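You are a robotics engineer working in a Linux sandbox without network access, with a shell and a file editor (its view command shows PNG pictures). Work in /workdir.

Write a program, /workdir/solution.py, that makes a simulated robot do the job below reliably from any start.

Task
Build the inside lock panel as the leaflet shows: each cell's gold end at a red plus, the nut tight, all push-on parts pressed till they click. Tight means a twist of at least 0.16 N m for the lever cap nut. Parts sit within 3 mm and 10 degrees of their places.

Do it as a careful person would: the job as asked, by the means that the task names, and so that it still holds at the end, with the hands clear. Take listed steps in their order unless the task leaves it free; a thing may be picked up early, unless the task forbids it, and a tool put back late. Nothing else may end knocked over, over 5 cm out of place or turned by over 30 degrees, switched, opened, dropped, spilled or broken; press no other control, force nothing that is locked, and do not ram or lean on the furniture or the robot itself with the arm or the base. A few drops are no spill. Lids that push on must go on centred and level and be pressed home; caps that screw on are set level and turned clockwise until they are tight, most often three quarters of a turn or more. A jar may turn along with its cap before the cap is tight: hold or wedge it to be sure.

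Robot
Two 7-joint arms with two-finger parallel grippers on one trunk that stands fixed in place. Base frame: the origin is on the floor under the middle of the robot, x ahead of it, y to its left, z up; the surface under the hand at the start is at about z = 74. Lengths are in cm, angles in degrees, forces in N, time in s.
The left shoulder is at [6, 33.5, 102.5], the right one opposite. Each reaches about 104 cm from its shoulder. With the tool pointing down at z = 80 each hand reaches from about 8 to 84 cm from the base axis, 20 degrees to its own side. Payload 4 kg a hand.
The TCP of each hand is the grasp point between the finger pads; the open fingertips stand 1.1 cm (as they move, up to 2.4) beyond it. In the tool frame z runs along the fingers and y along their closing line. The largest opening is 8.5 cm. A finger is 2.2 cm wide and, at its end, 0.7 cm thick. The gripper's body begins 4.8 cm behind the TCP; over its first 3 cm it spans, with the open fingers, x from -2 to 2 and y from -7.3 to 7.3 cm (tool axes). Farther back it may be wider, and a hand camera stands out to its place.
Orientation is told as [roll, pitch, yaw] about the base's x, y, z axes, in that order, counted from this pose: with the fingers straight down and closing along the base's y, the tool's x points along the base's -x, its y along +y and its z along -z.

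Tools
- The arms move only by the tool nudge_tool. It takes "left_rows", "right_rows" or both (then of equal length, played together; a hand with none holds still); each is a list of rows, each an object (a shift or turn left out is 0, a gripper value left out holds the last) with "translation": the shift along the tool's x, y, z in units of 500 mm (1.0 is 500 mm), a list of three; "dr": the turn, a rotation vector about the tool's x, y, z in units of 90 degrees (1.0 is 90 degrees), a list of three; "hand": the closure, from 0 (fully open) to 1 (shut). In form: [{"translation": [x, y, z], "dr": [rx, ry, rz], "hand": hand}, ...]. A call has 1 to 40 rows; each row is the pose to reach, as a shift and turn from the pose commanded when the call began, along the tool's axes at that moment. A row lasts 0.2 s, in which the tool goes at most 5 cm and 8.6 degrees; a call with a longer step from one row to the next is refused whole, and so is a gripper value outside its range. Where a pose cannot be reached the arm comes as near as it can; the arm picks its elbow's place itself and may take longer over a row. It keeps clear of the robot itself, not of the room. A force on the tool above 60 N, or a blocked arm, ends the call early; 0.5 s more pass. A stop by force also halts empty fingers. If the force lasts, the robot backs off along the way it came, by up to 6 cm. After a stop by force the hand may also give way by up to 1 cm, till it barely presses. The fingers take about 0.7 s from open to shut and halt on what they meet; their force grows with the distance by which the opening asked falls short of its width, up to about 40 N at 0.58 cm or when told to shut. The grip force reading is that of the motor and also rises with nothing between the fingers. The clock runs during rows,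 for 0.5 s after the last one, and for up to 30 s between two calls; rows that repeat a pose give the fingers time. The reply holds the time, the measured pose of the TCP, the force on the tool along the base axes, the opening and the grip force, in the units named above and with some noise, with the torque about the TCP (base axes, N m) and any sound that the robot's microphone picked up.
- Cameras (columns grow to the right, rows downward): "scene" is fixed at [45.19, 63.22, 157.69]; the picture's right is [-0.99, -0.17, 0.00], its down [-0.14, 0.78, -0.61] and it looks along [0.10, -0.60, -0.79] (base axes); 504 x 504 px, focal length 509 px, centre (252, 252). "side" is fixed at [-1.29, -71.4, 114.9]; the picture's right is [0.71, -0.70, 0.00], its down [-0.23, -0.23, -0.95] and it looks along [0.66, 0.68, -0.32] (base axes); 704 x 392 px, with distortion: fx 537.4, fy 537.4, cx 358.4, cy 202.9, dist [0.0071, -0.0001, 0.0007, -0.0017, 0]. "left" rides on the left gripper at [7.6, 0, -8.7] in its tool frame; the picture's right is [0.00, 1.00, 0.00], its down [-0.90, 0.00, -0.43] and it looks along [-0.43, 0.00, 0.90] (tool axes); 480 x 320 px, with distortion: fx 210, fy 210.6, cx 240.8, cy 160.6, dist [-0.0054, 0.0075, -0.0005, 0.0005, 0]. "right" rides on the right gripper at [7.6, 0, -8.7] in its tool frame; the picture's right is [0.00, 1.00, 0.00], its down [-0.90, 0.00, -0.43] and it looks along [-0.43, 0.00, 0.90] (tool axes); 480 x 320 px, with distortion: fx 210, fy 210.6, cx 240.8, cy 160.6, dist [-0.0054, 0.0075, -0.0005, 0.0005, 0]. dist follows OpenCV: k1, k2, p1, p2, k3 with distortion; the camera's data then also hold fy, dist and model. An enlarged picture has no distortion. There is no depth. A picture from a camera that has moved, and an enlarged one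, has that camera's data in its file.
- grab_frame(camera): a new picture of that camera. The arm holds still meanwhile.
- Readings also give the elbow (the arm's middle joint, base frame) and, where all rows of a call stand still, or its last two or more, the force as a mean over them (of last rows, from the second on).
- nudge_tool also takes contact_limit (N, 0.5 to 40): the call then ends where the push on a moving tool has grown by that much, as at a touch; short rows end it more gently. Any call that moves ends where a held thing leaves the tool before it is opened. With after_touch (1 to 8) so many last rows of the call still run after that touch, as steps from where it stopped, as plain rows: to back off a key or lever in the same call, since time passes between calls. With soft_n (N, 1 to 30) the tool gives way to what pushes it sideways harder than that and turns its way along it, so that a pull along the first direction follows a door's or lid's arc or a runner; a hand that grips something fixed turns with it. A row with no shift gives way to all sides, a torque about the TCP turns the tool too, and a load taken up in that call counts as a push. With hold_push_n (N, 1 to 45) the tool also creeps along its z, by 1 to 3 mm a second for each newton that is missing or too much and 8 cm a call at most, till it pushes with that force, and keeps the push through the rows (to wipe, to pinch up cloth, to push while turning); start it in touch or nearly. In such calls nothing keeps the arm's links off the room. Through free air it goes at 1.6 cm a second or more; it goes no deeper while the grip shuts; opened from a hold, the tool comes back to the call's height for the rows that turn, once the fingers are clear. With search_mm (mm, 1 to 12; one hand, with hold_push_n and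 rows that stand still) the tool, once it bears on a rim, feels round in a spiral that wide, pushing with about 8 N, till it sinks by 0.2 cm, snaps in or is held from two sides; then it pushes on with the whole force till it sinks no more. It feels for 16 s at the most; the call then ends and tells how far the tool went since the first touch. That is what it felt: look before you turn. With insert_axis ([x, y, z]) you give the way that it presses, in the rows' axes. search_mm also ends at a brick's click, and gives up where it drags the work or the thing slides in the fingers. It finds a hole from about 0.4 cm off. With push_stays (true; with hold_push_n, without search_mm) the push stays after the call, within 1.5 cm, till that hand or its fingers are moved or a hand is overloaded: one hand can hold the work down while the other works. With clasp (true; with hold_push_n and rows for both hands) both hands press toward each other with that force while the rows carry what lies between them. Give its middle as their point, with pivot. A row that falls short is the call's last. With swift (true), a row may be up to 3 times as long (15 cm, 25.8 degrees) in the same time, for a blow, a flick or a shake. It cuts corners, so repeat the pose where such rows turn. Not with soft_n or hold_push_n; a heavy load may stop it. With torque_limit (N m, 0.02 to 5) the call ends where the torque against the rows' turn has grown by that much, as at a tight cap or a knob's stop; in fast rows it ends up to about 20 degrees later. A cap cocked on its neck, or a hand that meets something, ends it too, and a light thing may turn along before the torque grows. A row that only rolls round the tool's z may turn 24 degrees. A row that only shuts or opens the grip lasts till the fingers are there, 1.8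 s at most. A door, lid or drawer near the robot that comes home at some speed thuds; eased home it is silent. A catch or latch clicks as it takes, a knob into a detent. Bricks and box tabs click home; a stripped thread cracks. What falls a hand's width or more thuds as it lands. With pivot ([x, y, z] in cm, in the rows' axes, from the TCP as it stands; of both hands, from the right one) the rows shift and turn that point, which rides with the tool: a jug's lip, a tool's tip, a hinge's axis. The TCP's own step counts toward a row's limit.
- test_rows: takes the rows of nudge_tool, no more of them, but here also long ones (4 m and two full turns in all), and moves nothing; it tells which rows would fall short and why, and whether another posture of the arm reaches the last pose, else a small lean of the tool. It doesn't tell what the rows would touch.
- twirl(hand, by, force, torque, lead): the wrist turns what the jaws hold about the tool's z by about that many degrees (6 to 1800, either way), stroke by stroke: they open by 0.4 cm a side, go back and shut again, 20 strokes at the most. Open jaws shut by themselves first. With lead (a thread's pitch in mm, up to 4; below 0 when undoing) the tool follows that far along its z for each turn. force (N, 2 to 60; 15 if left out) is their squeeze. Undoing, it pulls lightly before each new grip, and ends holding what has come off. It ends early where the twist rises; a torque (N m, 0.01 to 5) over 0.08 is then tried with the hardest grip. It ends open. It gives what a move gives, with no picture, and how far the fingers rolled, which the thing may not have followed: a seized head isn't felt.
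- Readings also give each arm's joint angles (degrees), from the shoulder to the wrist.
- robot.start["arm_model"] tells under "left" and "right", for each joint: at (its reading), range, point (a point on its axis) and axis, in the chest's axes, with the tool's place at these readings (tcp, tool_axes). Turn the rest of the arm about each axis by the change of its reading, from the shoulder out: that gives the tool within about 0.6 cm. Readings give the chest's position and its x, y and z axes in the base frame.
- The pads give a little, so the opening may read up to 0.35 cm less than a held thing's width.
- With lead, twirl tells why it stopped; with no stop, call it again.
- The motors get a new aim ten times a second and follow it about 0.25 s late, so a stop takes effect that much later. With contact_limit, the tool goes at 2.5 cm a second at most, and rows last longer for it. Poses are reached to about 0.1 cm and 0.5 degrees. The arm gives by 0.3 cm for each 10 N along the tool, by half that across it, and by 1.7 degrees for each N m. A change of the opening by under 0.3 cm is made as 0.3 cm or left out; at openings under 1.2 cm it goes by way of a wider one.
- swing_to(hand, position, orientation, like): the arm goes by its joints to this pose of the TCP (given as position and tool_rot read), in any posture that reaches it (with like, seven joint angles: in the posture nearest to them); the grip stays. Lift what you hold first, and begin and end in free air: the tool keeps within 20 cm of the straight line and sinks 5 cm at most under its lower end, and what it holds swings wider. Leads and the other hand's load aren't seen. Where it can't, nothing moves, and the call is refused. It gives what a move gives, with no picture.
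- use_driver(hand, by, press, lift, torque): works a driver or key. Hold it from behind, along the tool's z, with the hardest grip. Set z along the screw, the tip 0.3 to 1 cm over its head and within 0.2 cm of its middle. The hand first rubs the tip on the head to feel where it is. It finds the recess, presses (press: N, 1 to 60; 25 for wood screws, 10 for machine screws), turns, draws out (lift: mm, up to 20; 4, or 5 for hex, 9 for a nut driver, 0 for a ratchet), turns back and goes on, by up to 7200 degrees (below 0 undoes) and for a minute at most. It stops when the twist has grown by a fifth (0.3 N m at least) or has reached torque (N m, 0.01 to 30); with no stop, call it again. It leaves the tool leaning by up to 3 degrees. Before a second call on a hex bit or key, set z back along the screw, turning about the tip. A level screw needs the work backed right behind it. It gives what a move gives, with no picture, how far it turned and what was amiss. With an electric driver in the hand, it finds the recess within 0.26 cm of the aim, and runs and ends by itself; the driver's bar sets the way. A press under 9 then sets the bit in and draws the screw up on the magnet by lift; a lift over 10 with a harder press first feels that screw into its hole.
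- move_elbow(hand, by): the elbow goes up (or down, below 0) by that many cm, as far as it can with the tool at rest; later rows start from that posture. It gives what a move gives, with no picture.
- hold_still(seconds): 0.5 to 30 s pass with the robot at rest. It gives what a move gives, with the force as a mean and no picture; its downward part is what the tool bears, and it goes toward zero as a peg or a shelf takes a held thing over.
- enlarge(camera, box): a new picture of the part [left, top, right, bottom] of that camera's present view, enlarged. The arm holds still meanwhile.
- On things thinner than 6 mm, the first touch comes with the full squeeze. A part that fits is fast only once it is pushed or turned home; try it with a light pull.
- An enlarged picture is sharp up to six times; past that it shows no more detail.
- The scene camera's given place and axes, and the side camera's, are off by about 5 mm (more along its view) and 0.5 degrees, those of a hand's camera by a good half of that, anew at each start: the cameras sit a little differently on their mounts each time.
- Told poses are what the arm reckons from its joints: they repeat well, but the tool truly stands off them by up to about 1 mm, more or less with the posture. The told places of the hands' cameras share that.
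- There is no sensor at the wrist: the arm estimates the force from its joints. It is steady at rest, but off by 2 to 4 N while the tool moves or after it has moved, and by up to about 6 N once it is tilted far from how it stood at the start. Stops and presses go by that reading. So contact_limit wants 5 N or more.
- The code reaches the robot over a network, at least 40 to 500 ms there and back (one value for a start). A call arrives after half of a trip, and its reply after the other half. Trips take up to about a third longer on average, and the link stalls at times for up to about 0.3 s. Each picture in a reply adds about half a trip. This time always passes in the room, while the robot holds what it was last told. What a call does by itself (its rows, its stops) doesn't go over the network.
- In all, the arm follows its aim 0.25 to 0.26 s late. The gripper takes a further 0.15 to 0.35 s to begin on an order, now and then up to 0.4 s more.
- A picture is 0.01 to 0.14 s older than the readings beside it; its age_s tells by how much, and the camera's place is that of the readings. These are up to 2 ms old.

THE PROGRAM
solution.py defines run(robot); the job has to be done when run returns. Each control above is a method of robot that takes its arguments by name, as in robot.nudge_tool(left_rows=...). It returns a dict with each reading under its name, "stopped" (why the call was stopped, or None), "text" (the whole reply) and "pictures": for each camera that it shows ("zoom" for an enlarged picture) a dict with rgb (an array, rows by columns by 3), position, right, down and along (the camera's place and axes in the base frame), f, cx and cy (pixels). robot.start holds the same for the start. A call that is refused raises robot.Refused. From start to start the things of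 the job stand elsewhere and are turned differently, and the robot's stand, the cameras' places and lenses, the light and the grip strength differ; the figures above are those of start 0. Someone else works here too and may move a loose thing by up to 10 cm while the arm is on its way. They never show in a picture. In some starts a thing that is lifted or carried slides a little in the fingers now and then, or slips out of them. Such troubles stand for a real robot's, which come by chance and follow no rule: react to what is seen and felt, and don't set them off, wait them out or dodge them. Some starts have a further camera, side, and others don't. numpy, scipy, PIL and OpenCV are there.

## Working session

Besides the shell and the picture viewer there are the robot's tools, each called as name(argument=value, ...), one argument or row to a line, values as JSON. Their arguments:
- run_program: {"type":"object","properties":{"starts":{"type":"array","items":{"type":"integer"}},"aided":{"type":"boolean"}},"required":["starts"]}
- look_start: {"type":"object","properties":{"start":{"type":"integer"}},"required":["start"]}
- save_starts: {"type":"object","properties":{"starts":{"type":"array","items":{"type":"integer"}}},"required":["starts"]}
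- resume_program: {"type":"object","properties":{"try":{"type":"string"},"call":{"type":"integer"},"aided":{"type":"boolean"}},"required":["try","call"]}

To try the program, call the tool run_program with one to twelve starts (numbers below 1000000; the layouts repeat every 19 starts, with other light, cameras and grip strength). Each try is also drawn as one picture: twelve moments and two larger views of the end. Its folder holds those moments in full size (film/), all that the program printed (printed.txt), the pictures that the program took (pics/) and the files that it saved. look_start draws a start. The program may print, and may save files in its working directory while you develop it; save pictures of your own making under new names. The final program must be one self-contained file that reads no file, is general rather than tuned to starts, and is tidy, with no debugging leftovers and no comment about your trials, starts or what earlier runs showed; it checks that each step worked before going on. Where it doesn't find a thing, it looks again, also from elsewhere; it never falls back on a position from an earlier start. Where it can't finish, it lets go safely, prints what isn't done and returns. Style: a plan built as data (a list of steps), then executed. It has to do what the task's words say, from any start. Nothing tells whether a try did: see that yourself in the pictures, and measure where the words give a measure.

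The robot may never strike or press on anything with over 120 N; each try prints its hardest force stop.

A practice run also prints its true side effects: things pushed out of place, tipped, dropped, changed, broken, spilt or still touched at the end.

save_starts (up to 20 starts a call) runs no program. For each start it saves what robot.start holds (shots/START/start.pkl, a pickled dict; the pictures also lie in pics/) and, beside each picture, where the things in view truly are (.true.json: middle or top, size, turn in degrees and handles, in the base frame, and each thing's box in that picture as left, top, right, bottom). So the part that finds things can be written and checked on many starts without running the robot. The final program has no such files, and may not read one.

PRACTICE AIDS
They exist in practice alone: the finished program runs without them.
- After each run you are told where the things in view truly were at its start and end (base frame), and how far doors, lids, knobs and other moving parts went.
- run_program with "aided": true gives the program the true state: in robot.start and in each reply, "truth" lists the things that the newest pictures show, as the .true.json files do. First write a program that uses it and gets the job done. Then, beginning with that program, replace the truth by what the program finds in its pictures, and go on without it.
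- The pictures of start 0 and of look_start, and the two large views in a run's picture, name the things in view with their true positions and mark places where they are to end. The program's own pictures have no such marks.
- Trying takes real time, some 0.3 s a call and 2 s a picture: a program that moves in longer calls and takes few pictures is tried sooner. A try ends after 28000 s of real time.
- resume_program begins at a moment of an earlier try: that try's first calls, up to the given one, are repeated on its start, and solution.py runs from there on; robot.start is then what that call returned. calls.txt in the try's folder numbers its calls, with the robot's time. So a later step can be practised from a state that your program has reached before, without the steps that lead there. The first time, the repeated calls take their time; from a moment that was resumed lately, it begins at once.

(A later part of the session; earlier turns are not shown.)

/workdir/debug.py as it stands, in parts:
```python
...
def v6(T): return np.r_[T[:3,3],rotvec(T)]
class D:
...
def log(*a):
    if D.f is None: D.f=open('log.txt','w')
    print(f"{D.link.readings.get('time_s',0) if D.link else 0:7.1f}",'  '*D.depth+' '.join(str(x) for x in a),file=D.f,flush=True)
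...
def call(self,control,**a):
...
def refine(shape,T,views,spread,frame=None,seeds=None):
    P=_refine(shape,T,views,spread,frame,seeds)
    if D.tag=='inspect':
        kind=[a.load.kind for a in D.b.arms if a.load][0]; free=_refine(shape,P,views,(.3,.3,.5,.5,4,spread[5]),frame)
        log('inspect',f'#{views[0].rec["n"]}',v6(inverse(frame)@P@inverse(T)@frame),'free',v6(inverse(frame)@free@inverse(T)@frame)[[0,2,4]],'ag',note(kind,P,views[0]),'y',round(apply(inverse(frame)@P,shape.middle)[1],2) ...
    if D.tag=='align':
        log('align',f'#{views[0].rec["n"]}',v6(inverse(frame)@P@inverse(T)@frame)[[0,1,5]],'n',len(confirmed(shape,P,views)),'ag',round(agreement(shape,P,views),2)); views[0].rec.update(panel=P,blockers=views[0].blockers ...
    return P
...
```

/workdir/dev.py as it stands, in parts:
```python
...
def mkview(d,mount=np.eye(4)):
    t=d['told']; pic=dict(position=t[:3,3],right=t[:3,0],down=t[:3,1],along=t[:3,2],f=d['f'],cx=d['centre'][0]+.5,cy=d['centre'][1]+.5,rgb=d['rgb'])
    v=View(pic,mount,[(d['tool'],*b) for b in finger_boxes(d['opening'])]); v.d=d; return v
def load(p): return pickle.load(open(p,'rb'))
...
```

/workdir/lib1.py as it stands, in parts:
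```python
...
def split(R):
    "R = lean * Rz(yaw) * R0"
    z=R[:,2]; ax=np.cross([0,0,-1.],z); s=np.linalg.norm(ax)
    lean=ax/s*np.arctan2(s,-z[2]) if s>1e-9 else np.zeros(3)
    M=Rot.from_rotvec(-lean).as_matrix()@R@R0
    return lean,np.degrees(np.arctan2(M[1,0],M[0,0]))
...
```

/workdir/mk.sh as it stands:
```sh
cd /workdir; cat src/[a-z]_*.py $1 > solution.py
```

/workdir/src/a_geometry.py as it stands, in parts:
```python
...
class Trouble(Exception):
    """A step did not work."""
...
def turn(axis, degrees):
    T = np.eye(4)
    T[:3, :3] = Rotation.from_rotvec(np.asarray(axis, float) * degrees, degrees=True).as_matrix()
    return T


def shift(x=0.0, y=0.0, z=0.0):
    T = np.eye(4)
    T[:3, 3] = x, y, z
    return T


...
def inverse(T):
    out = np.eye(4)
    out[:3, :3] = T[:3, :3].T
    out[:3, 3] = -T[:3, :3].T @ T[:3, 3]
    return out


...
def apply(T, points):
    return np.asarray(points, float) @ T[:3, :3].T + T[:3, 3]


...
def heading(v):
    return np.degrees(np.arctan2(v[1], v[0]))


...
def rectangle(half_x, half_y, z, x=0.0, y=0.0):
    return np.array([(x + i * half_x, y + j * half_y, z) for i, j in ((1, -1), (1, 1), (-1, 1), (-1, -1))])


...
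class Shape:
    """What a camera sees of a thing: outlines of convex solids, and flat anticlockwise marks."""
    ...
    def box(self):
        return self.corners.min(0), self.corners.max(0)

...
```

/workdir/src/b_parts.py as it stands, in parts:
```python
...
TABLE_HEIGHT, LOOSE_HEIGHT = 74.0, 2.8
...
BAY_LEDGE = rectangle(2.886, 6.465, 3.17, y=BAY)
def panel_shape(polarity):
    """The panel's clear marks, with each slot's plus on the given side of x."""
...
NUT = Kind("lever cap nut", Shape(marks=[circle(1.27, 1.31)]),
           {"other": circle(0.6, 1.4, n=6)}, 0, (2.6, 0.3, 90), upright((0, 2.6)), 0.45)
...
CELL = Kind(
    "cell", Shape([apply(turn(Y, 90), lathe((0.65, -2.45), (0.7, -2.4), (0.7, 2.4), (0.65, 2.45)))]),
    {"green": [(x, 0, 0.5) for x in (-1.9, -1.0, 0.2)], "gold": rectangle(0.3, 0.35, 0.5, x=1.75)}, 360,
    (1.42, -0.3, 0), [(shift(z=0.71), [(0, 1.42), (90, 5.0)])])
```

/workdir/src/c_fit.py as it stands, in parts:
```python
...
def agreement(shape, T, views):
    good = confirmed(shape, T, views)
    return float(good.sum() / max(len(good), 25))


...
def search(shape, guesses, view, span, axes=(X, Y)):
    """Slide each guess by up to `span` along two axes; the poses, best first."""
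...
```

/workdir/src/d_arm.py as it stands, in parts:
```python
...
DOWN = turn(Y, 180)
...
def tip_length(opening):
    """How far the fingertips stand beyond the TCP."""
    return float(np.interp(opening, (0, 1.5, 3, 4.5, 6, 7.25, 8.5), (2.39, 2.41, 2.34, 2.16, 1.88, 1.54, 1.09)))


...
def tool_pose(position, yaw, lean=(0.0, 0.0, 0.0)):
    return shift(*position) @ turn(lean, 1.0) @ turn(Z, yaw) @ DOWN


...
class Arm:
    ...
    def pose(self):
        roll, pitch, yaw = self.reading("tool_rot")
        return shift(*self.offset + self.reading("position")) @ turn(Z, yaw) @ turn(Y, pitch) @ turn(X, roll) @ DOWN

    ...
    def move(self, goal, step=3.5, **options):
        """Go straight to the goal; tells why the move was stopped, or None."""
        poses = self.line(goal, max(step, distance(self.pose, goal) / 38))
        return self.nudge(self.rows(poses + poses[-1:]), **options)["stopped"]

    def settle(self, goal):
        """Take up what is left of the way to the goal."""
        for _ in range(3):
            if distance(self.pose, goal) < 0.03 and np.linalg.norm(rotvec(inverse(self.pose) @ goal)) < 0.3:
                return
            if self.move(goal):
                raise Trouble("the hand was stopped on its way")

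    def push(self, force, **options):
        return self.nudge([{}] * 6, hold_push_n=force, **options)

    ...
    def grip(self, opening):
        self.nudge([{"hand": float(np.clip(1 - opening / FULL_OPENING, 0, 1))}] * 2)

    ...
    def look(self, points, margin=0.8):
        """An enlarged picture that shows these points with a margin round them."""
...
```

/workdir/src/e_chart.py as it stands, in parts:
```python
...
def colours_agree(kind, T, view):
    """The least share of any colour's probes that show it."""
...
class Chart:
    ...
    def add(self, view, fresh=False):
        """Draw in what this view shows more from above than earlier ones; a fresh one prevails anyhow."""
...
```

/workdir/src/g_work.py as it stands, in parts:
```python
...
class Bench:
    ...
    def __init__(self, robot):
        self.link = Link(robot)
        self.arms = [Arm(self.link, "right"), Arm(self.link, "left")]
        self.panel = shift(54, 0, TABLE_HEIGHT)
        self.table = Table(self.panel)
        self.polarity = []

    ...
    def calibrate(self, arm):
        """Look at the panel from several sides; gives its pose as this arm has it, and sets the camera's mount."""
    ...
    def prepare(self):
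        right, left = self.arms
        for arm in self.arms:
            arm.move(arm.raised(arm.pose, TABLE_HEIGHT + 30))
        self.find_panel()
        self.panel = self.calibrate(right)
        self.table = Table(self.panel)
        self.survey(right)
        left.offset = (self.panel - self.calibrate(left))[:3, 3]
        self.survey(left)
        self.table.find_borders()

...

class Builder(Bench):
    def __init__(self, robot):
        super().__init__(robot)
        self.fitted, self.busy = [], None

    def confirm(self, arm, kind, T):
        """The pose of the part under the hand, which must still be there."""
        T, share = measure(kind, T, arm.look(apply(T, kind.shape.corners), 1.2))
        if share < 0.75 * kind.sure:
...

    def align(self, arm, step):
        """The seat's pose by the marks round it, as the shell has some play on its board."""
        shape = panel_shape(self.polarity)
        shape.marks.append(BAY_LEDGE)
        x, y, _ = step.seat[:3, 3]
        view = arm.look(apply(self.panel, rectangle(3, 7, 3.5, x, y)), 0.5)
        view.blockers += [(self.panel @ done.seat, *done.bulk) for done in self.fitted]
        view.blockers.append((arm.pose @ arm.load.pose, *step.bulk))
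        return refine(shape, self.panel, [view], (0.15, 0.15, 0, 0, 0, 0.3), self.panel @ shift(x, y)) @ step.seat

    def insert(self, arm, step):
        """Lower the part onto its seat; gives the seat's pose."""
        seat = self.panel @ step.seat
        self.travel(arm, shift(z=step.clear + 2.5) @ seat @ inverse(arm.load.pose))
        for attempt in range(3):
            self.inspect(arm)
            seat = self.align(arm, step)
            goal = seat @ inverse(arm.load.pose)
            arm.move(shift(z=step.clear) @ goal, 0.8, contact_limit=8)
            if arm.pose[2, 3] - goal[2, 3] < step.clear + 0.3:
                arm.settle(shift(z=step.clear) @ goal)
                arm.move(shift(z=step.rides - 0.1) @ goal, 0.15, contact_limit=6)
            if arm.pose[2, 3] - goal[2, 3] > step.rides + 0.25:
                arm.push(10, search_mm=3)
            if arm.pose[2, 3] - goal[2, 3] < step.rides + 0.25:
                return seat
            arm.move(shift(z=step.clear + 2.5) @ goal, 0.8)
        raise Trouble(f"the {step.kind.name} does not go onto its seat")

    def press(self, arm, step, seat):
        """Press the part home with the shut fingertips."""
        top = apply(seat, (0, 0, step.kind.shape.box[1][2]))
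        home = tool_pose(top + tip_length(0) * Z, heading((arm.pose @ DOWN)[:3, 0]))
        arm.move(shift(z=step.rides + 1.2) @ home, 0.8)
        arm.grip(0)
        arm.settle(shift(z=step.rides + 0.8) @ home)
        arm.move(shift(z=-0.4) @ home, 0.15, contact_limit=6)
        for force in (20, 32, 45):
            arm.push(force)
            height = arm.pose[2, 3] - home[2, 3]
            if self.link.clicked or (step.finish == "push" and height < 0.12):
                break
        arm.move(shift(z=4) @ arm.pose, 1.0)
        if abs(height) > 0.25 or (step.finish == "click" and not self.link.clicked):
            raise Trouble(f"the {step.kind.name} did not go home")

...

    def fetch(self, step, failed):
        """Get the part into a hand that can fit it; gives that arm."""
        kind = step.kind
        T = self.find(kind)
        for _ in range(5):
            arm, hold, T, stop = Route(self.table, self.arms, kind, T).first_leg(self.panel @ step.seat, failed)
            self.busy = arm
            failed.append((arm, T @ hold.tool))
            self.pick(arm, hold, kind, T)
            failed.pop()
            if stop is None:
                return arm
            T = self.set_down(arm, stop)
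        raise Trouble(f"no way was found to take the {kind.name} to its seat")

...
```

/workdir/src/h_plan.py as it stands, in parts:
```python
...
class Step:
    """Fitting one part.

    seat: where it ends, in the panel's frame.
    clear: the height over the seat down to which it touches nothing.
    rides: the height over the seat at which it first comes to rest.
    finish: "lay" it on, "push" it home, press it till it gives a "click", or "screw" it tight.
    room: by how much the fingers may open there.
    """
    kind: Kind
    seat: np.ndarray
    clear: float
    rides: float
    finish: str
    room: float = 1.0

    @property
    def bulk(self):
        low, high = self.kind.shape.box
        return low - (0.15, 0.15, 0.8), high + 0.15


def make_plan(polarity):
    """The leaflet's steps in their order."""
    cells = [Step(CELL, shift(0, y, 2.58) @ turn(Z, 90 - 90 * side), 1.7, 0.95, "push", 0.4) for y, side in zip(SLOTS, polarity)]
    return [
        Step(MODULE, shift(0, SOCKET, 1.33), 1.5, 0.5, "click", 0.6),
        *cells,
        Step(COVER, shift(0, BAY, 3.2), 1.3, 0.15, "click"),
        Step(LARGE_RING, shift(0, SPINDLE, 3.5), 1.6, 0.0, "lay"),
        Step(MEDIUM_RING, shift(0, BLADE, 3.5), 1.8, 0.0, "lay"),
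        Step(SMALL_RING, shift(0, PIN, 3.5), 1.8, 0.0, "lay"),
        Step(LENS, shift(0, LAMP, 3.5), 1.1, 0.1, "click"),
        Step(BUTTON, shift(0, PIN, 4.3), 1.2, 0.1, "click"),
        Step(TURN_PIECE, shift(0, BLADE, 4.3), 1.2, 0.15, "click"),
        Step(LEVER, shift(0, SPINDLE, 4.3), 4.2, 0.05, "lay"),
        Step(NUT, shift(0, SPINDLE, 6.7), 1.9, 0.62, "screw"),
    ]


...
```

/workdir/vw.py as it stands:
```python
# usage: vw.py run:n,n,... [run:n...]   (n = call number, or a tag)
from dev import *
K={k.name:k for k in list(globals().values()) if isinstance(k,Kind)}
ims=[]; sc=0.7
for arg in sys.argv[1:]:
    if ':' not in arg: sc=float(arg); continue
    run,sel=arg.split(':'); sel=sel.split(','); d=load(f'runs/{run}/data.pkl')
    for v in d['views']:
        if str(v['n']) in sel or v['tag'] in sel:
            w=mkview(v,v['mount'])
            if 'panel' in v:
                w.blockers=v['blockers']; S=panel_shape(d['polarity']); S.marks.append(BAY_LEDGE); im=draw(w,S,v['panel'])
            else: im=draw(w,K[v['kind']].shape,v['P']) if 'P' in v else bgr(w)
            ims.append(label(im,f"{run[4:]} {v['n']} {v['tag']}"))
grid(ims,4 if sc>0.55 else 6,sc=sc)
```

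View /workdir/view/m.png

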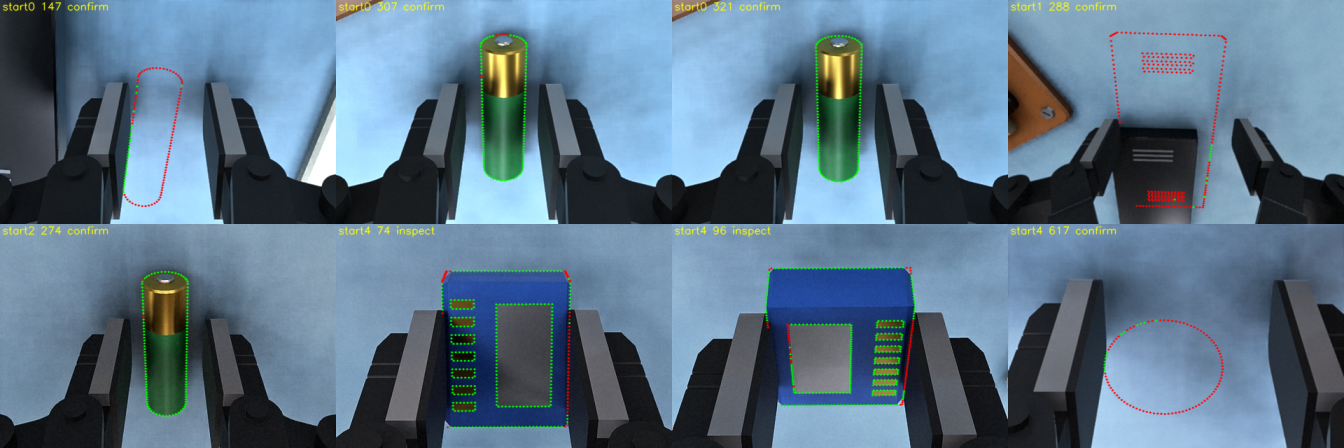

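```bash
cd /workdir; cat > sm.py <<'E'
# compact summary of the insertions of runs
import sys,re,glob
for f in sorted(sum((glob.glob(f'/workdir/runs/{a}/log.txt') for a in sys.argv[1:]),[])):
    print('==',f.split('/')[-2]); cur=[]; on=False
    for l in open(f):
        if 'INSERT' in l: on=True; cur=[]
        if 'DONE' in l: print(l.split()[-1][:6].ljust(6),' '.join(cur)); on=False
        if not on: continue
        m=re.search(r'align #\d+ \[(.*?)\] n (\d+) ag ([\d.]+)',l)
        if m: cur.append('al('+','.join(m[1].split()[:2])+f' n{m[2]} {m[3]})')
        m=re.search(r"nudge (.) \{(.*?)\} tip \[(.*?)\]",l)
        if m and ("limit': 6" in m[2] or 'push' in m[2] or 'stopped' in l):
            z=m[3].split()[2]; k='S' if 'search' in m[2] else 'p'+re.search(r'\d+',m[2])[0] if 'push' in m[2] else 't' if 'stopped' in l else 'm'
            cur.append(f"{k}:{z}"+('*' if 'snap' in l else ''))
        if 'TROUBLE' in l and ' insert' in l or 'press TROUBLE' in l: cur.append('TROUBLE'); print('     ',' '.join(cur)); on=False
E
python sm.py '018_*'
```

```text
== 018_start0
module al(-0.01,0. n228 1.0) m:3.45 p12:3.25 t:4.56 p20:4.16*
cell   al(0.05,-0.05 n188 0.99) m:3.3 t:4.31 p20:3.46 p32:3.34
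cell   al(-0.,-0.09 n171 1.0) m:3.21 t:4.2 p20:3.33
cell   al(0.01,-0.09 n183 0.97) m:3.24 t:4.21 p20:3.35
cell   al(0.02,-0.13 n169 0.96) m:3.24 t:4.24 p20:3.43 p32:3.33
cover  al(-0.,-0.1 n28 1.0) m:3.85 p12:3.83 t:4.71 p20:4.64 p32:4.53*
ring   al(0.07,-0.11 n16 0.64) m:3.7 p8:3.7
ring   al(0.,-0. n0 0.0) m:3.77 p8:3.76
ring   al(0.02,-0.06 n19 0.6) m:3.67 p8:3.65
lens   al(0.05,-0.04 n33 0.91) m:3.98 p12:3.85* t:4.81 p20:4.76
button al(0.05,-0.07 n18 0.68) m:4.87 p12:4.85 t:6.05 p20:5.9*
piece  al(0.03,-0.02 n2 0.08) m:5.4 p12:5.38 t:6.55 p20:6.52 p32:6.41*
lever  al(0.07,-0.09 n16 0.64) t:6.87 S:4.86 p8:4.86
nut    al(-0.08,-0.09 n16 0.64) m:7.66 p5:7.66
== 018_start1
module al(-0.,0.02 n227 0.97) m:3.55 p12:2.99* t:4.16 p20:4.11
cell   al(-0.09,0.05 n191 1.0) m:3.32 t:4.17 p20:3.39
cell   al(0.02,-0.09 n178 1.0) m:3.23 t:4.1 p20:3.29
cell   al(0.,-0.08 n179 0.97) m:3.25 t:4.06 p20:3.31
cell   al(0.01,-0.09 n174 0.97) m:3.3 t:4.17 p20:3.28
cover  al(0.06,-0.07 n29 0.97) m:3.82 p12:3.8 t:4.65 p20:4.58 p32:4.48*
ring   al(0.05,-0.05 n16 0.64) m:3.76 p8:3.75
ring   al(0.,0. n0 0.0) m:3.68 p8:3.67
ring   al(-0.01,-0.06 n28 0.86) m:3.71 p8:3.71
lens   al(-0.03,-0.04 n24 0.96) m:3.85 p12:3.73* t:4.85 p20:4.8
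button al(0.08,0.05 n22 0.84) m:4.9 p12:4.88 t:6.08 p20:5.96*
piece  al(0.,0. n0 0.0) t:6.07 S:5.56* p12:5.55 t:6.4 p20:6.39
lever  al(0.06,0.07 n4 0.16) m:4.8 p8:4.79
nut    al(0.09,0.06 n16 0.64) m:7.69 p5:7.69
== 018_start2
module al(0.03,0.03 n238 0.99) m:3.51 p12:3.26 t:4.51 p20:4.13*
cell   al(-0.02,0.03 n193 1.0) m:3.4 t:4.24 p20:3.34
cell   al(0.01,0. n184 1.0) m:3.27 t:4.23 p20:3.44 p32:3.33
cell   al(0.05,-0.08 n177 0.98) m:3.19 t:3.98 p20:3.33
cell   al(-0.03,-0.07 n173 0.97) m:3.31 t:4.25 p20:3.34
cover  al(-0.01,-0.04 n36 0.89) m:3.75 p12:3.7 t:4.71 p20:4.55*
ring   al(0.07,-0.07 n16 0.64) m:3.72 p8:3.71
ring   al(0.,0. n0 0.0) m:3.74 p8:3.74
ring   al(-0.03,-0.01 n15 0.56) m:3.74 p8:3.73
lens   al(-0.09,-0.02 n24 0.96) m:4.02 p12:3.9* t:4.9 p20:4.86
button al(-0.04,0.01 n24 0.8) t:4.9 p12:4.87 t:6.16 p20:6.1 p32:5.99*
piece  al(0.,0. n0 0.0) t:5.99 S:5.49* p12:5.49 t:6.44 p20:6.43
lever  al(0.,-0.01 n13 0.2) t:7.18 S:4.98 p8:4.97
== 018_start4
module al(0.,-0.02 n220 0.99) m:3.48 p12:3.2 t:4.36 p20:4.02*
cell   al(-0.03,0.03 n197 0.99) m:3.31 t:4.27 p20:3.35
cell   al(-0.1,-0.11 n180 1.0) t:3.2 t:4.23 p20:3.33
cell   al(-0.12,-0.09 n179 0.98) t:3.25 t:4.21 p20:3.34
cell   al(-0.07,-0.09 n183 0.97) m:3.25 t:3.89 p20:3.35
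cover  al(-0.07,-0.07 n8 0.32) m:3.78 p12:3.74 t:4.72 p20:4.55*
ring   al(-0.05,-0.08 n16 0.64) m:3.78 p8:3.78
ring   al(-0.01,0.01 n8 0.2) m:3.73 p8:3.73
ring   al(-0.08,-0.05 n28 0.89) m:3.79 p8:3.78
lens   al(-0.09,-0.04 n24 0.88) m:3.95 p12:3.91 t:5.01 p20:4.88*
button al(-0.07,-0.02 n20 0.68) m:4.78 p12:4.75 t:6.13 p20:6.*
piece  al(-0.,0.03 n3 0.08) m:5.44 p12:5.43 t:6.49 p20:6.45 p32:6.36*
lever  al(0.01,-0.07 n16 0.56) m:5.04 p8:5.04
```

```bash
cd /workdir; ./py vw.py 018_start1:align 0.5
```

```text
(no output)
```

View /workdir/view/m.png

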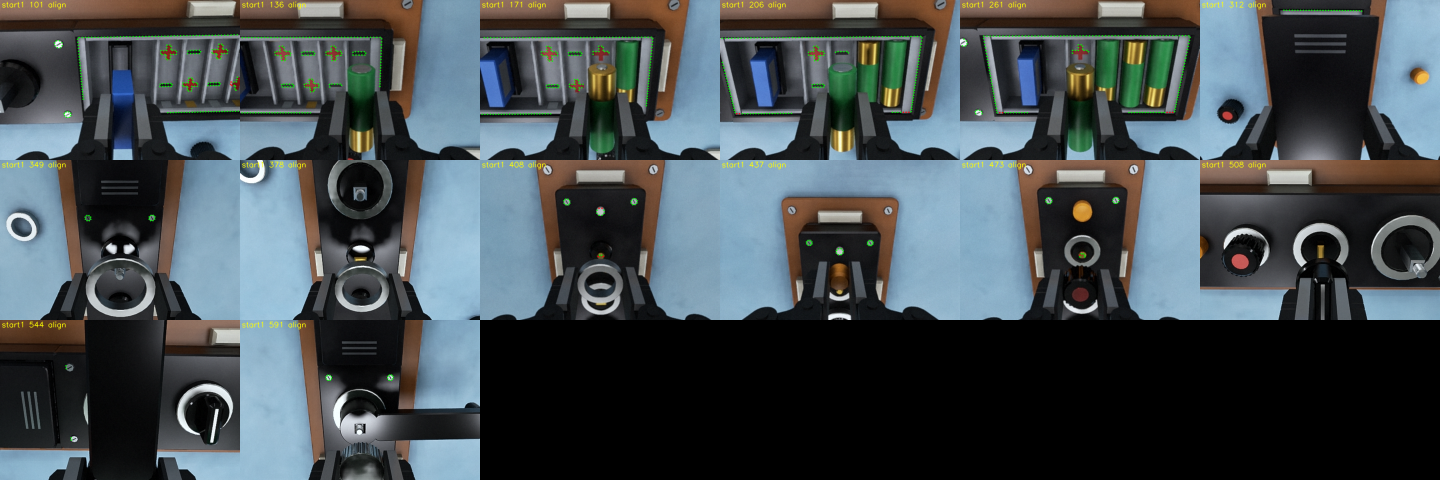

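```bash
cd /workdir; python - <<'E'
p='src/b_parts.py'; s=open(p).read()
s=s.replace('''{"green": [(x, 0, 0.5) for x in (-1.9, -1.0, 0.2)], "gold": rectangle(0.3, 0.35, 0.5, x=1.75)}, 360,''',
'''{"green": rectangle(0.9, 0.33, 0.62, x=-0.9), "gold": rectangle(0.3, 0.33, 0.62, x=1.65)}, 360,''')
open(p,'w').write(s)
p='src/g_work.py'; s=open(p).read()
a=s.index('    def align(self'); b=s.index('    def insert(self')
s=s[:a]+'''    def align(self, arm, step):
        """Measure the shell by the marks round a seat, as it has some play on its board."""
        marks = panel_shape(self.polarity).marks + [BAY_LEDGE]
        marks += [apply(done.seat, mark) for done in self.fitted for mark in done.kind.shape.marks]
        x, y, _ = step.seat[:3, 3]
        view = arm.look(apply(self.shell, rectangle(3, 9.5, 3.5, x, y)), 0.3)
        view.blockers += [(self.shell @ done.seat, *done.kind.shape.box) for done in self.fitted]
        view.blockers.append((arm.pose @ arm.load.pose, *np.add(step.kind.shape.box, [[-0.1], [0.1]])))
        self.shell = refine(Shape(marks=marks), self.shell, [view], (0.1, 0.1, 0, 0, 0, 0.15), self.shell @ shift(x, y))

'''+s[b:]
s=s.replace('''            seat = self.align(arm, step)
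''','''            self.align(arm, step)
            seat = self.shell @ step.seat
''')
s=s.replace('''        self.panel = self.calibrate(right)
''','''        self.panel = self.shell = self.calibrate(right)
''').replace('''        self.panel = shift(54, 0, TABLE_HEIGHT)
''','''        self.panel = self.shell = shift(54, 0, TABLE_HEIGHT)
''')
s=s.replace('''(step.finish == "push" and height < 0.12)''','''(step.finish == "push" and force > 20 and height < 0.1)''')
a=s.index('    def press(self'); b=s.index('    def fetch(self')
s=s[:a]+'''    def touch(self, arm, step, seat):
        """Set the shut fingertips on the part; gives the pose that they have when it is home."""
        top = apply(seat, (0, 0, step.kind.shape.box[1][2]))
        home = tool_pose(top + tip_length(0) * Z, heading((arm.pose @ DOWN)[:3, 0]))
        arm.move(shift(z=step.rides + 1.2) @ home, 0.8)
        arm.grip(0)
        arm.settle(shift(z=step.rides + 0.8) @ home)
        arm.move(shift(z=-0.4) @ home, 0.15, contact_limit=6)
        return home

    def press(self, arm, step, seat):
        """Press the part home with the fingertips."""
        home = self.touch(arm, step, seat)
        for force in (20, 32, 45):
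            arm.push(force)
            height = arm.pose[2, 3] - home[2, 3]
            if self.link.clicked or (step.finish == "push" and force > 20 and height < 0.1):
                break
        arm.move(shift(z=4) @ arm.pose, 1.0)
        if abs(height) > 0.25 or (step.finish == "click" and not self.link.clicked):
            raise Trouble(f"the {step.kind.name} did not go home")

    def screw(self, arm, step, seat):
        """Turn the nut on till a second try at the full twist hardly moves it, and feel that it is down."""
        arm.push(5)
        arm.load, tight = None, False
        for _ in range(7):
            reply = self.link.call("twirl", hand=arm.name, by=900, force=20, lead=1.0, torque=NUT_TORQUE)
            tight = "torque asked" in (reply["stopped"] or "") and abs(reply["fingers rolled"]) < 25
            if tight:
                break
            tips = arm.pose[2, 3] - tip_length(NUT.grip[0]) - seat[2, 3]
            arm.move(shift(z=0.55 - tips) @ arm.pose, 0.2, contact_limit=8)
        home = self.touch(arm, step, seat)
        height = arm.pose[2, 3] - home[2, 3]
        arm.move(shift(z=4) @ arm.pose, 1.0)
        if not tight or abs(height) > 0.3:
            raise Trouble("the nut did not come tight")

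'''+s[b:]
s=s.replace('''class Builder(Bench):''','''NUT_TORQUE = 0.3


class Builder(Bench):''')
open(p,'w').write(s)
p='src/h_plan.py'; s=open(p).read()
a=s.index('\n    @property\n    def bulk'); b=s.index('\n\ndef make_plan')
s=s[:a]+s[b:]
open(p,'w').write(s)
p='debug.py'; s=open(p).read()
s=s.replace("v6(inverse(frame)@P@inverse(T)@frame)[[0,1,5]],'n'","v6(inverse(D.b.panel@inverse(T)@frame)@P@inverse(T)@frame)[[0,1,5]],'n'").replace("views[0].rec.update(panel=P,blockers=views[0].blockers)","views[0].rec.update(panel=P,blockers=views[0].blockers,marks=shape.marks)")
open(p,'w').write(s)
p='vw.py'; s=open(p).read()
s=s.replace("S=panel_shape(d['polarity']); S.marks.append(BAY_LEDGE);","S=Shape(marks=v['marks']);")
open(p,'w').write(s)
E
cat > /tmp/e.py <<'E'
from dev import *
r=[]
for f in glob.glob('runs/018_*/data.pkl'):
    for v in load(f)['views']:
        if v.get('kind')=='cell':
            w=mkview(v,v['mount']); P=v['P']
            if agreement(CELL.shape,P,[w])>0.6: r.append((colours_agree(CELL,P,w),colours_agree(CELL,P@turn(Z,180),w),f[5:15],v['n'],v['tag']))
r.sort(); print(len(r),[(round(float(a),2),round(float(b),2),*c) for a,b,*c in r[:6]],max(b for a,b,*c in r))
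E
./py /tmp/e.py; sh mk.sh debug.py
```

```text
130 [(0.5, 0.0, '018_start4', 169, 'confirm'), (0.5, 0.0, '018_start4', 172, 'inspect'), (0.5, 0.0, '018_start4', 176, 'inspect'), (0.76, 0.0, '018_start0', 137, 'examine'), (0.76, 0.0, '018_start2', 147, 'confirm'), (0.77, 0.0, '018_start2', 182, 'confirm')] 0.5
```

```bash
cd /workdir; sed -i 's/{"green": rectangle(0.9, 0.33, 0.62, x=-0.9), "gold": rectangle(0.3, 0.33, 0.62, x=1.65)}/{"green": lattice((-2, -0.4, 0.6), (-1.2, 0.4, 0.6), 0.4), "gold": lattice((1.2, -0.4, 0.6), (2, 0.4, 0.6), 0.4)}/' src/b_parts.py; sed -i 's/> 0.45/> 0.3/' src/e_chart.py; ./py /tmp/e.py; sh mk.sh debug.py
```

```text
130 [(0.49, 0.0, '018_start4', 176, 'inspect'), (0.66, 0.0, '018_start4', 172, 'inspect'), (0.67, 0.0, '018_start0', 142, 'confirm'), (0.67, 0.0, '018_start0', 180, 'confirm'), (0.67, 0.0, '018_start0', 183, 'inspect'), (0.67, 0.0, '018_start0', 267, 'confirm')] 0.0
```

run_program(
  starts=[3,5,6,7,8,9,10,11],
  aided=true,
)

```text
start 3: the program ran to its end; ended at 1276 s after 630 calls; force stops 0; side effects: none; picture: runs/019_start3/film.png
truly, at the start (base frame, cm): large trim ring middle [63.9, 35.4, 74.4], turned 91.0 degrees; medium trim ring middle [44.9, 23.8, 74.4], turned -135.0 degrees; small trim ring middle [52.4, 37.8, 74.4], turned 113.0 degrees; paddle lever middle [74.3, 42.0, 75.2], turned 65.0 degrees; battery cell middle [47.6, -7.7, 74.7], turned -32.0 degrees; battery cell middle [41.5, -14.7, 74.7], turned 119.0 degrees; battery cell middle [58.0, -33.5, 74.7], turned -80.0 degrees; battery cell middle [41.0, -31.0, 74.7], turned 27.0 degrees; lever cap nut middle [59.0, 28.1, 74.7], turned 147.0 degrees; turn piece middle [54.6, 45.7, 75.0], turned 37.0 degrees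; privacy button middle [44.5, 0.6, 74.8], turned -158.0 degrees; lamp lens middle [46.9, 32.1, 74.6], turned -34.0 degrees; radio module middle [76.8, -20.3, 74.5], turned -7.0 degrees; cell bay cover middle [61.4, -24.3, 74.6], turned -90.0 degrees; cell rest middle [47.5, -27.0, 74.5], turned -90.0 degrees; inside panel shell middle [59.0, 5.0, 78.1], turned -90.0 degrees
truly, at the end (base frame, cm): large trim ring middle [59.0, 6.2, 77.9], turned -51.0 degrees; medium trim ring middle [59.1, 11.8, 77.9], turned 146.0 degrees; small trim ring middle [59.1, 16.6, 77.9], turned 13.0 degrees; paddle lever middle [54.7, 6.2, 79.5], turned -91.0 degrees; battery cell middle [59.1, -7.8, 76.6], turned -90.0 degrees; battery cell middle [59.1, -6.0, 76.6], turned 90.0 degrees; battery cell middle [59.1, -9.6, 76.6], turned 90.0 degrees; battery cell middle [59.1, -4.2, 76.6], turned -90.0 degrees; lever cap nut middle [59.0, 6.2, 81.4], turned 88.0 degrees; turn piece middle [59.1, 11.8, 79.4], turned 90.0 degrees; privacy button middle [59.1, 16.6, 79.1], turned 163.0 degrees; lamp lens middle [59.1, 20.1, 78.2], turned -115.0 degrees; radio module middle [59.0, -0.8, 76.7], turned -90.0 degrees; cell bay cover middle [59.0, -4.6, 77.9], turned -90.0 degrees; cell rest middle [47.5, -27.0, 74.5], turned -90.0 degrees
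the large trim ring has shifted in the fingers

start 5: the program ran to its end; ended at 1487 s after 670 calls; force stops 1, the hardest at 60 N; side effects: none; picture: runs/019_start5/film.png
truly, at the start (base frame, cm): large trim ring middle [71.7, 42.8, 74.4], turned 172.0 degrees; medium trim ring middle [52.1, 30.4, 74.4], turned 12.0 degrees; small trim ring middle [62.5, 25.7, 74.4], turned 141.0 degrees; paddle lever middle [46.2, 42.6, 75.2], turned -95.0 degrees; battery cell middle [46.3, -23.0, 75.3], turned 61.0 degrees; battery cell middle [41.9, -28.9, 75.0], turned -100.0 degrees; battery cell middle [41.7, -37.1, 74.7], turned -11.0 degrees; battery cell middle [56.4, -47.8, 74.7], turned 12.0 degrees; lever cap nut middle [47.8, 21.9, 74.7], turned -155.0 degrees; turn piece middle [44.6, 34.6, 75.0], turned 106.0 degrees; privacy button middle [54.0, -23.3, 74.8], turned 15.0 degrees; lamp lens middle [69.9, -7.8, 74.6], turned -106.0 degrees; radio module middle [49.9, -9.8, 74.5], turned -1.0 degrees; cell bay cover middle [64.9, -35.9, 74.6], turned -26.0 degrees; inside panel shell middle [59.0, 0.0, 78.1], turned -90.0 degrees; cell rest middle [47.5, -32.0, 74.5], turned -90.0 degrees
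truly, at the end (base frame, cm): large trim ring middle [59.1, 1.3, 77.9], turned 71.0 degrees; medium trim ring middle [59.1, 6.8, 77.9], turned -69.0 degrees; small trim ring middle [59.1, 11.7, 77.9], turned 60.0 degrees; paddle lever middle [54.7, 1.3, 79.5], turned -91.0 degrees; battery cell middle [59.0, -9.1, 76.6], turned -90.0 degrees; battery cell middle [59.0, -12.8, 76.6], turned -90.0 degrees; battery cell middle [59.0, -10.9, 76.6], turned 90.0 degrees; battery cell middle [59.0, -14.5, 76.6], turned 90.0 degrees; lever cap nut middle [59.0, 1.3, 81.4], turned 108.0 degrees; turn piece middle [59.1, 6.9, 79.4], turned 90.0 degrees; privacy button middle [59.1, 11.7, 79.1], turned 95.0 degrees; lamp lens middle [59.1, 15.2, 78.2], turned -147.0 degrees; radio module middle [59.0, -5.7, 76.7], turned -89.0 degrees; cell bay cover middle [58.9, -9.5, 77.9], turned 90.0 degrees; cell rest middle [47.5, -32.0, 74.5], turned -90.0 degrees
swing_to was refused: it found no way there; nothing moved
the fingers did not get round the cell

start 6: the program ran to its end; ended at 785 s after 488 calls; force stops 0; side effects: none; picture: runs/019_start6/film.png
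truly, at the start (base frame, cm): large trim ring middle [54.3, 25.6, 74.4], turned 142.0 degrees; medium trim ring middle [59.1, 44.7, 74.4], turned -145.0 degrees; small trim ring middle [47.1, 13.7, 74.4], turned 154.0 degrees; paddle lever middle [71.2, 36.1, 75.2], turned -138.0 degrees; battery cell middle [52.8, -8.8, 74.7], turned 66.0 degrees; battery cell middle [52.5, -29.7, 75.3], turned -90.0 degrees; battery cell middle [52.9, -37.3, 75.3], turned 178.0 degrees; battery cell middle [60.8, -44.9, 74.7], turned -179.0 degrees; lever cap nut middle [49.5, 8.2, 74.7], turned -151.0 degrees; turn piece middle [80.9, 7.7, 75.0], turned -88.0 degrees; privacy button middle [55.8, -3.2, 74.8], turned 38.0 degrees; lamp lens middle [54.8, -17.9, 74.6], turned 168.0 degrees; radio module middle [49.4, -17.7, 74.5], turned 8.0 degrees; cell bay cover middle [74.8, -32.1, 74.6], turned -147.0 degrees; cell rest middle [52.5, -32.0, 74.5], turned -90.0 degrees; inside panel shell middle [64.0, 0.0, 78.1], turned -90.0 degrees
truly, at the end (base frame, cm): large trim ring middle [64.1, 1.2, 77.9], turned 62.0 degrees; medium trim ring middle [64.1, 6.7, 77.9], turned 115.0 degrees; small trim ring middle [64.1, 11.5, 77.9], turned 95.0 degrees; paddle lever middle [71.2, 36.1, 75.2], turned -138.0 degrees; battery cell middle [64.2, -9.2, 76.6], turned -90.0 degrees; battery cell middle [64.2, -14.7, 76.6], turned 90.0 degrees; battery cell middle [64.2, -12.9, 76.6], turned -90.0 degrees; battery cell middle [64.2, -11.0, 76.6], turned 90.0 degrees; lever cap nut middle [49.5, 8.2, 74.7], turned -151.0 degrees; turn piece middle [80.9, 7.7, 75.0], turned -88.0 degrees; privacy button middle [64.1, 11.5, 79.1], turned -44.0 degrees; lamp lens middle [64.1, 15.0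, 78.2], turned 108.0 degrees; radio module middle [64.1, -5.9, 76.7], turned -91.0 degrees; cell bay cover middle [64.1, -9.7, 77.9], turned -90.0 degrees; inside panel shell middle [64.1, -0.1, 78.1], turned -90.0 degrees; panel leaflet middle [96.1, 1.0, 87.3], turned -88.0 degrees
no hand can take the turn piece where it lies
no hand can take the {self.kind.name} where it lies")
<run_path>.Trouble: no hand can take the turn piece where it lies

start 7: the program ran to its end; ended at 1589 s after 845 calls; force stops 0; side effects: none; picture: runs/019_start7/film.png
truly, at the start (base frame, cm): large trim ring middle [38.8, 43.7, 74.4], turned -112.0 degrees; medium trim ring middle [50.9, 31.3, 74.4], turned 170.0 degrees; small trim ring middle [69.2, 17.9, 74.4], turned -61.0 degrees; paddle lever middle [57.2, 43.6, 75.2], turned 118.0 degrees; battery cell middle [39.2, -14.4, 74.7], turned -129.0 degrees; battery cell middle [36.5, -30.5, 75.0], turned 109.0 degrees; battery cell middle [34.6, -39.8, 74.7], turned -152.0 degrees; battery cell middle [42.8, -43.3, 75.1], turned 166.0 degrees; lever cap nut middle [56.2, 24.2, 74.7], turned -16.0 degrees; turn piece middle [66.6, 34.7, 75.0], turned -81.0 degrees; privacy button middle [38.3, 4.9, 74.8], turned -134.0 degrees; lamp lens middle [43.7, 3.4, 74.6], turned 170.0 degrees; radio module middle [69.6, -4.6, 74.5], turned 175.0 degrees; cell bay cover middle [66.7, -27.3, 74.6], turned -147.0 degrees; inside panel shell middle [54.0, 0.0, 78.1], turned -90.0 degrees; cell rest middle [42.5, -32.8, 74.5], turned -89.0 degrees
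truly, at the end (base frame, cm): large trim ring middle [54.1, 1.3, 77.9], turned 149.0 degrees; medium trim ring middle [54.1, 7.0, 77.9], turned 93.0 degrees; small trim ring middle [54.1, 11.7, 77.9], turned -101.0 degrees; paddle lever middle [49.7, 1.3, 79.4], turned -90.0 degrees; battery cell middle [54.2, -12.8, 76.6], turned -90.0 degrees; battery cell middle [54.2, -10.9, 76.6], turned 90.0 degrees; battery cell middle [54.2, -14.5, 76.6], turned 90.0 degrees; battery cell middle [54.2, -9.1, 76.6], turned -90.0 degrees; lever cap nut middle [52.3, 4.4, 78.2], turned -145.0 degrees; turn piece middle [54.1, 6.9, 79.4], turned -90.0 degrees; privacy button middle [54.1, 11.7, 79.1], turned -94.0 degrees; lamp lens middle [54.1, 15.2, 78.2], turned 110.0 degrees; radio module middle [54.1, -5.7, 76.7], turned -89.0 degrees; cell bay cover middle [54.1, -9.5, 77.9], turned -90.0 degrees; cell rest middle [42.5, -32.8, 74.5], turned -89.0 degrees; inside panel shell middle [54.1, 0.1, 78.1], turned -90.0 degrees
the radio module is not where it was seen
the nut did not come tight
the lever cap nut was not found
e 1057, in find
    raise Trouble(f"the {kind.name} was not found")
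<run_path>.Trouble: the lever cap nut was not found

start 8: the program ran to its end; ended at 1311 s after 619 calls; force stops 0; side effects: none; picture: runs/019_start8/film.png
truly, at the start (base frame, cm): large trim ring middle [49.0, 45.9, 74.4], turned 173.0 degrees; medium trim ring middle [39.0, 33.6, 74.4], turned 172.0 degrees; small trim ring middle [33.3, 9.9, 74.4], turned 62.0 degrees; paddle lever middle [65.7, 39.0, 75.2], turned 175.0 degrees; battery cell middle [57.2, -18.1, 74.7], turned 158.0 degrees; battery cell middle [41.2, -22.1, 75.0], turned -52.0 degrees; battery cell middle [48.1, -21.3, 74.7], turned 23.0 degrees; battery cell middle [39.3, -40.5, 74.7], turned -62.0 degrees; lever cap nut middle [58.2, 25.3, 74.7], turned 106.0 degrees; turn piece middle [36.1, 4.1, 75.0], turned -104.0 degrees; privacy button middle [41.9, 20.6, 74.8], turned 34.0 degrees; lamp lens middle [34.0, 31.2, 74.6], turned 118.0 degrees; radio module middle [35.6, 16.4, 74.5], turned -10.0 degrees; cell bay cover middle [57.7, -30.1, 74.6], turned -80.0 degrees; inside panel shell middle [49.0, 5.0, 78.1], turned -90.0 degrees; cell rest middle [35.8, -24.2, 74.5], turned -89.0 degrees
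truly, at the end (base frame, cm): large trim ring middle [49.0, 6.1, 77.9], turned 76.0 degrees; medium trim ring middle [49.1, 11.7, 77.9], turned 101.0 degrees; small trim ring middle [49.1, 16.5, 77.9], turned 101.0 degrees; paddle lever middle [44.7, 6.2, 79.5], turned -91.0 degrees; battery cell middle [49.0, -6.0, 76.6], turned 89.0 degrees; battery cell middle [49.0, -7.8, 76.6], turned -91.0 degrees; battery cell middle [49.0, -4.2, 76.6], turned -90.0 degrees; battery cell middle [49.0, -9.7, 76.6], turned 89.0 degrees; lever cap nut middle [49.0, 6.1, 81.4], turned -30.0 degrees; turn piece middle [49.1, 11.7, 79.4], turned -91.0 degrees; privacy button middle [49.1, 16.5, 79.1], turned 134.0 degrees; lamp lens middle [49.1, 20.0, 78.2], turned 16.0 degrees; radio module middle [49.0, -0.9, 76.7], turned -89.0 degrees; cell bay cover middle [48.9, -4.7, 77.9], turned 90.0 degrees; cell rest middle [35.8, -24.2, 74.5], turned -89.0 degrees
swing_to was refused: it found no way there; nothing moved

start 9: the program ran to its end; ended at 342 s after 179 calls; force stops 0; side effects: none; picture: runs/019_start9/film.png
truly, at the start (base frame, cm): large trim ring middle [47.6, 42.9, 74.4], turned 55.0 degrees; medium trim ring middle [27.3, 38.2, 74.4], turned -87.0 degrees; small trim ring middle [55.3, 39.3, 74.4], turned -18.0 degrees; paddle lever middle [56.2, 28.3, 75.2], turned 15.0 degrees; battery cell middle [33.8, -9.4, 74.7], turned 96.0 degrees; battery cell middle [25.3, -15.8, 74.7], turned 160.0 degrees; battery cell middle [42.1, -14.9, 74.7], turned -126.0 degrees; battery cell middle [28.5, -35.5, 74.7], turned 23.0 degrees; lever cap nut middle [43.4, 34.0, 74.7], turned 24.0 degrees; turn piece middle [32.1, -7.3, 75.0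], turned 42.0 degrees; privacy button middle [27.4, 15.1, 74.8], turned -162.0 degrees; lamp lens middle [52.3, -0.7, 74.6], turned -126.0 degrees; radio module middle [26.6, 4.4, 74.5], turned -108.0 degrees; cell bay cover middle [55.8, -23.7, 74.6], turned -78.0 degrees; inside panel shell middle [44.0, 10.0, 78.1], turned -90.0 degrees; cell rest middle [32.5, -22.0, 74.5], turned -90.0 degrees
truly, at the end (base frame, cm): large trim ring middle [47.6, 42.9, 74.4], turned 55.0 degrees; medium trim ring middle [27.3, 38.2, 74.4], turned -87.0 degrees; small trim ring middle [55.3, 39.3, 74.4], turned -18.0 degrees; paddle lever middle [56.2, 28.3, 75.2], turned 15.0 degrees; battery cell middle [33.8, -9.4, 74.7], turned 96.0 degrees; battery cell middle [25.3, -15.8, 74.7], turned 160.0 degrees; battery cell middle [42.1, -14.9, 74.7], turned -126.0 degrees; battery cell middle [28.5, -35.5, 74.7], turned 23.0 degrees; lever cap nut middle [43.4, 34.0, 74.7], turned 24.0 degrees; turn piece middle [32.1, -7.3, 75.0], turned 42.0 degrees; privacy button middle [27.4, 15.1, 74.8], turned -162.0 degrees; lamp lens middle [52.3, -0.7, 74.6], turned -126.0 degrees; radio module middle [27.6, -2.3, 74.5], turned -120.0 degrees; cell bay cover middle [55.8, -23.7, 74.6], turned -78.0 degrees; cell rest middle [32.5, -22.0, 74.5], turned -90.0 degrees; inside panel shell middle [44.0, 10.0, 78.1], turned -90.0 degrees
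swing_to was refused: it found no way there; nothing moved
swing_to was refused: it found no way there; nothing moved
swing_to was refused: it found no way there; nothing moved
swing_to was refused: it found no way there; nothing moved
swing_to was refused: it found no way there; nothing moved
    raise Trouble(f"the {step.kind.name} could not be fitted")
<run_path>.Trouble: the radio module could not be fitted

start 10: the program ran to its end; ended at 1438 s after 686 calls; force stops 0; side effects: none; picture: runs/019_start10/film.png
truly, at the start (base frame, cm): large trim ring middle [41.3, -9.8, 74.4], turned 19.0 degrees; medium trim ring middle [48.9, 15.5, 74.4], turned 78.0 degrees; small trim ring middle [46.6, 29.8, 74.4], turned 151.0 degrees; paddle lever middle [60.4, 16.4, 75.2], turned 4.0 degrees; battery cell middle [40.9, -27.7, 74.7], turned -83.0 degrees; battery cell middle [34.7, -36.9, 74.7], turned 136.0 degrees; battery cell middle [42.9, -41.7, 75.3], turned 169.0 degrees; battery cell middle [48.6, -36.3, 74.7], turned 80.0 degrees; lever cap nut middle [63.7, -6.9, 74.7], turned 150.0 degrees; turn piece middle [65.2, 26.4, 75.0], turned 7.0 degrees; privacy button middle [40.7, 22.8, 74.8], turned -95.0 degrees; lamp lens middle [43.9, -0.5, 74.6], turned -99.0 degrees; radio module middle [37.8, -22.2, 74.5], turned 88.0 degrees; cell bay cover middle [60.4, -40.5, 74.6], turned -32.0 degrees; inside panel shell middle [54.0, -10.0, 78.1], turned -90.0 degrees; cell rest middle [42.5, -42.0, 74.5], turned -90.0 degrees
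truly, at the end (base frame, cm): large trim ring middle [54.0, -8.9, 77.9], turned -14.0 degrees; medium trim ring middle [54.1, -3.3, 77.9], turned 117.0 degrees; small trim ring middle [54.1, 1.5, 77.9], turned 69.0 degrees; paddle lever middle [49.7, -8.8, 79.5], turned -91.0 degrees; battery cell middle [54.0, -21.1, 76.6], turned 90.0 degrees; battery cell middle [54.0, -19.2, 76.6], turned -90.0 degrees; battery cell middle [54.0, -24.6, 76.6], turned 90.0 degrees; battery cell middle [54.0, -22.9, 76.6], turned -90.0 degrees; lever cap nut middle [54.0, -8.9, 81.4], turned -165.0 degrees; turn piece middle [54.1, -3.3, 79.4], turned 90.0 degrees; privacy button middle [54.1, 1.5, 79.1], turned -45.0 degrees; lamp lens middle [54.1, 5.0, 78.2], turned -39.0 degrees; radio module middle [54.0, -15.9, 76.7], turned -89.0 degrees; cell bay cover middle [53.9, -19.7, 77.9], turned 90.0 degrees; cell rest middle [42.5, -42.0, 74.5], turned -90.0 degrees
the radio module is not where it was seen
the right hand was stopped on its way: stopped in row 5 (right hand): the held thing left the tool; the commanded pose is now the measured one

start 11: the program ran to its end; ended at 1271 s after 713 calls; force stops 0; side effects: none; picture: runs/019_start11/film.png
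truly, at the start (base frame, cm): large trim ring middle [51.1, 38.4, 74.4], turned 72.0 degrees; medium trim ring middle [42.4, 27.8, 74.4], turned 16.0 degrees; small trim ring middle [52.6, 14.3, 74.4], turned -45.0 degrees; paddle lever middle [68.0, 20.3, 75.2], turned 18.0 degrees; battery cell middle [44.8, -27.7, 74.7], turned -172.0 degrees; battery cell middle [40.3, -35.9, 74.7], turned 71.0 degrees; battery cell middle [40.1, -45.2, 74.7], turned -63.0 degrees; battery cell middle [46.5, -56.5, 74.7], turned -90.0 degrees; lever cap nut middle [70.4, 11.0, 74.7], turned -1.0 degrees; turn piece middle [48.8, -14.1, 75.0], turned -128.0 degrees; privacy button middle [44.6, 18.1, 74.8], turned 90.0 degrees; lamp lens middle [42.3, -15.5, 74.6], turned -11.0 degrees; radio module middle [47.2, -21.2, 74.5], turned -133.0 degrees; cell bay cover middle [69.7, -27.0, 74.6], turned -97.0 degrees; cell rest middle [47.5, -42.0, 74.5], turned -90.0 degrees; inside panel shell middle [59.0, -10.0, 78.1], turned -90.0 degrees
truly, at the end (base frame, cm): large trim ring middle [59.0, -8.8, 77.9], turned -28.0 degrees; medium trim ring middle [58.9, -3.2, 77.9], turned -64.0 degrees; small trim ring middle [58.9, 1.6, 77.9], turned -105.0 degrees; paddle lever middle [54.6, -8.8, 79.4], turned -90.0 degrees; battery cell middle [59.0, -19.1, 76.6], turned -90.0 degrees; battery cell middle [59.0, -21.1, 76.6], turned 90.0 degrees; battery cell middle [59.0, -22.9, 76.6], turned -90.0 degrees; battery cell middle [59.0, -24.6, 76.6], turned 91.0 degrees; lever cap nut middle [56.4, -11.7, 78.2], turned -21.0 degrees; turn piece middle [58.9, -3.2, 79.4], turned -90.0 degrees; privacy button middle [58.9, 1.6, 79.1], turned 131.0 degrees; lamp lens middle [58.9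, 5.1, 78.2], turned -52.0 degrees; radio module middle [58.9, -15.8, 76.7], turned -89.0 degrees; cell bay cover middle [58.9, -19.6, 77.9], turned 90.0 degrees; cell rest middle [47.5, -42.0, 74.5], turned -90.0 degrees; inside panel shell middle [58.9, -10.0, 78.1], turned -90.0 degrees
the nut did not come tight
the lever cap nut was not found
e 1057, in find
    raise Trouble(f"the {kind.name} was not found")
<run_path>.Trouble: the lever cap nut was not found
```

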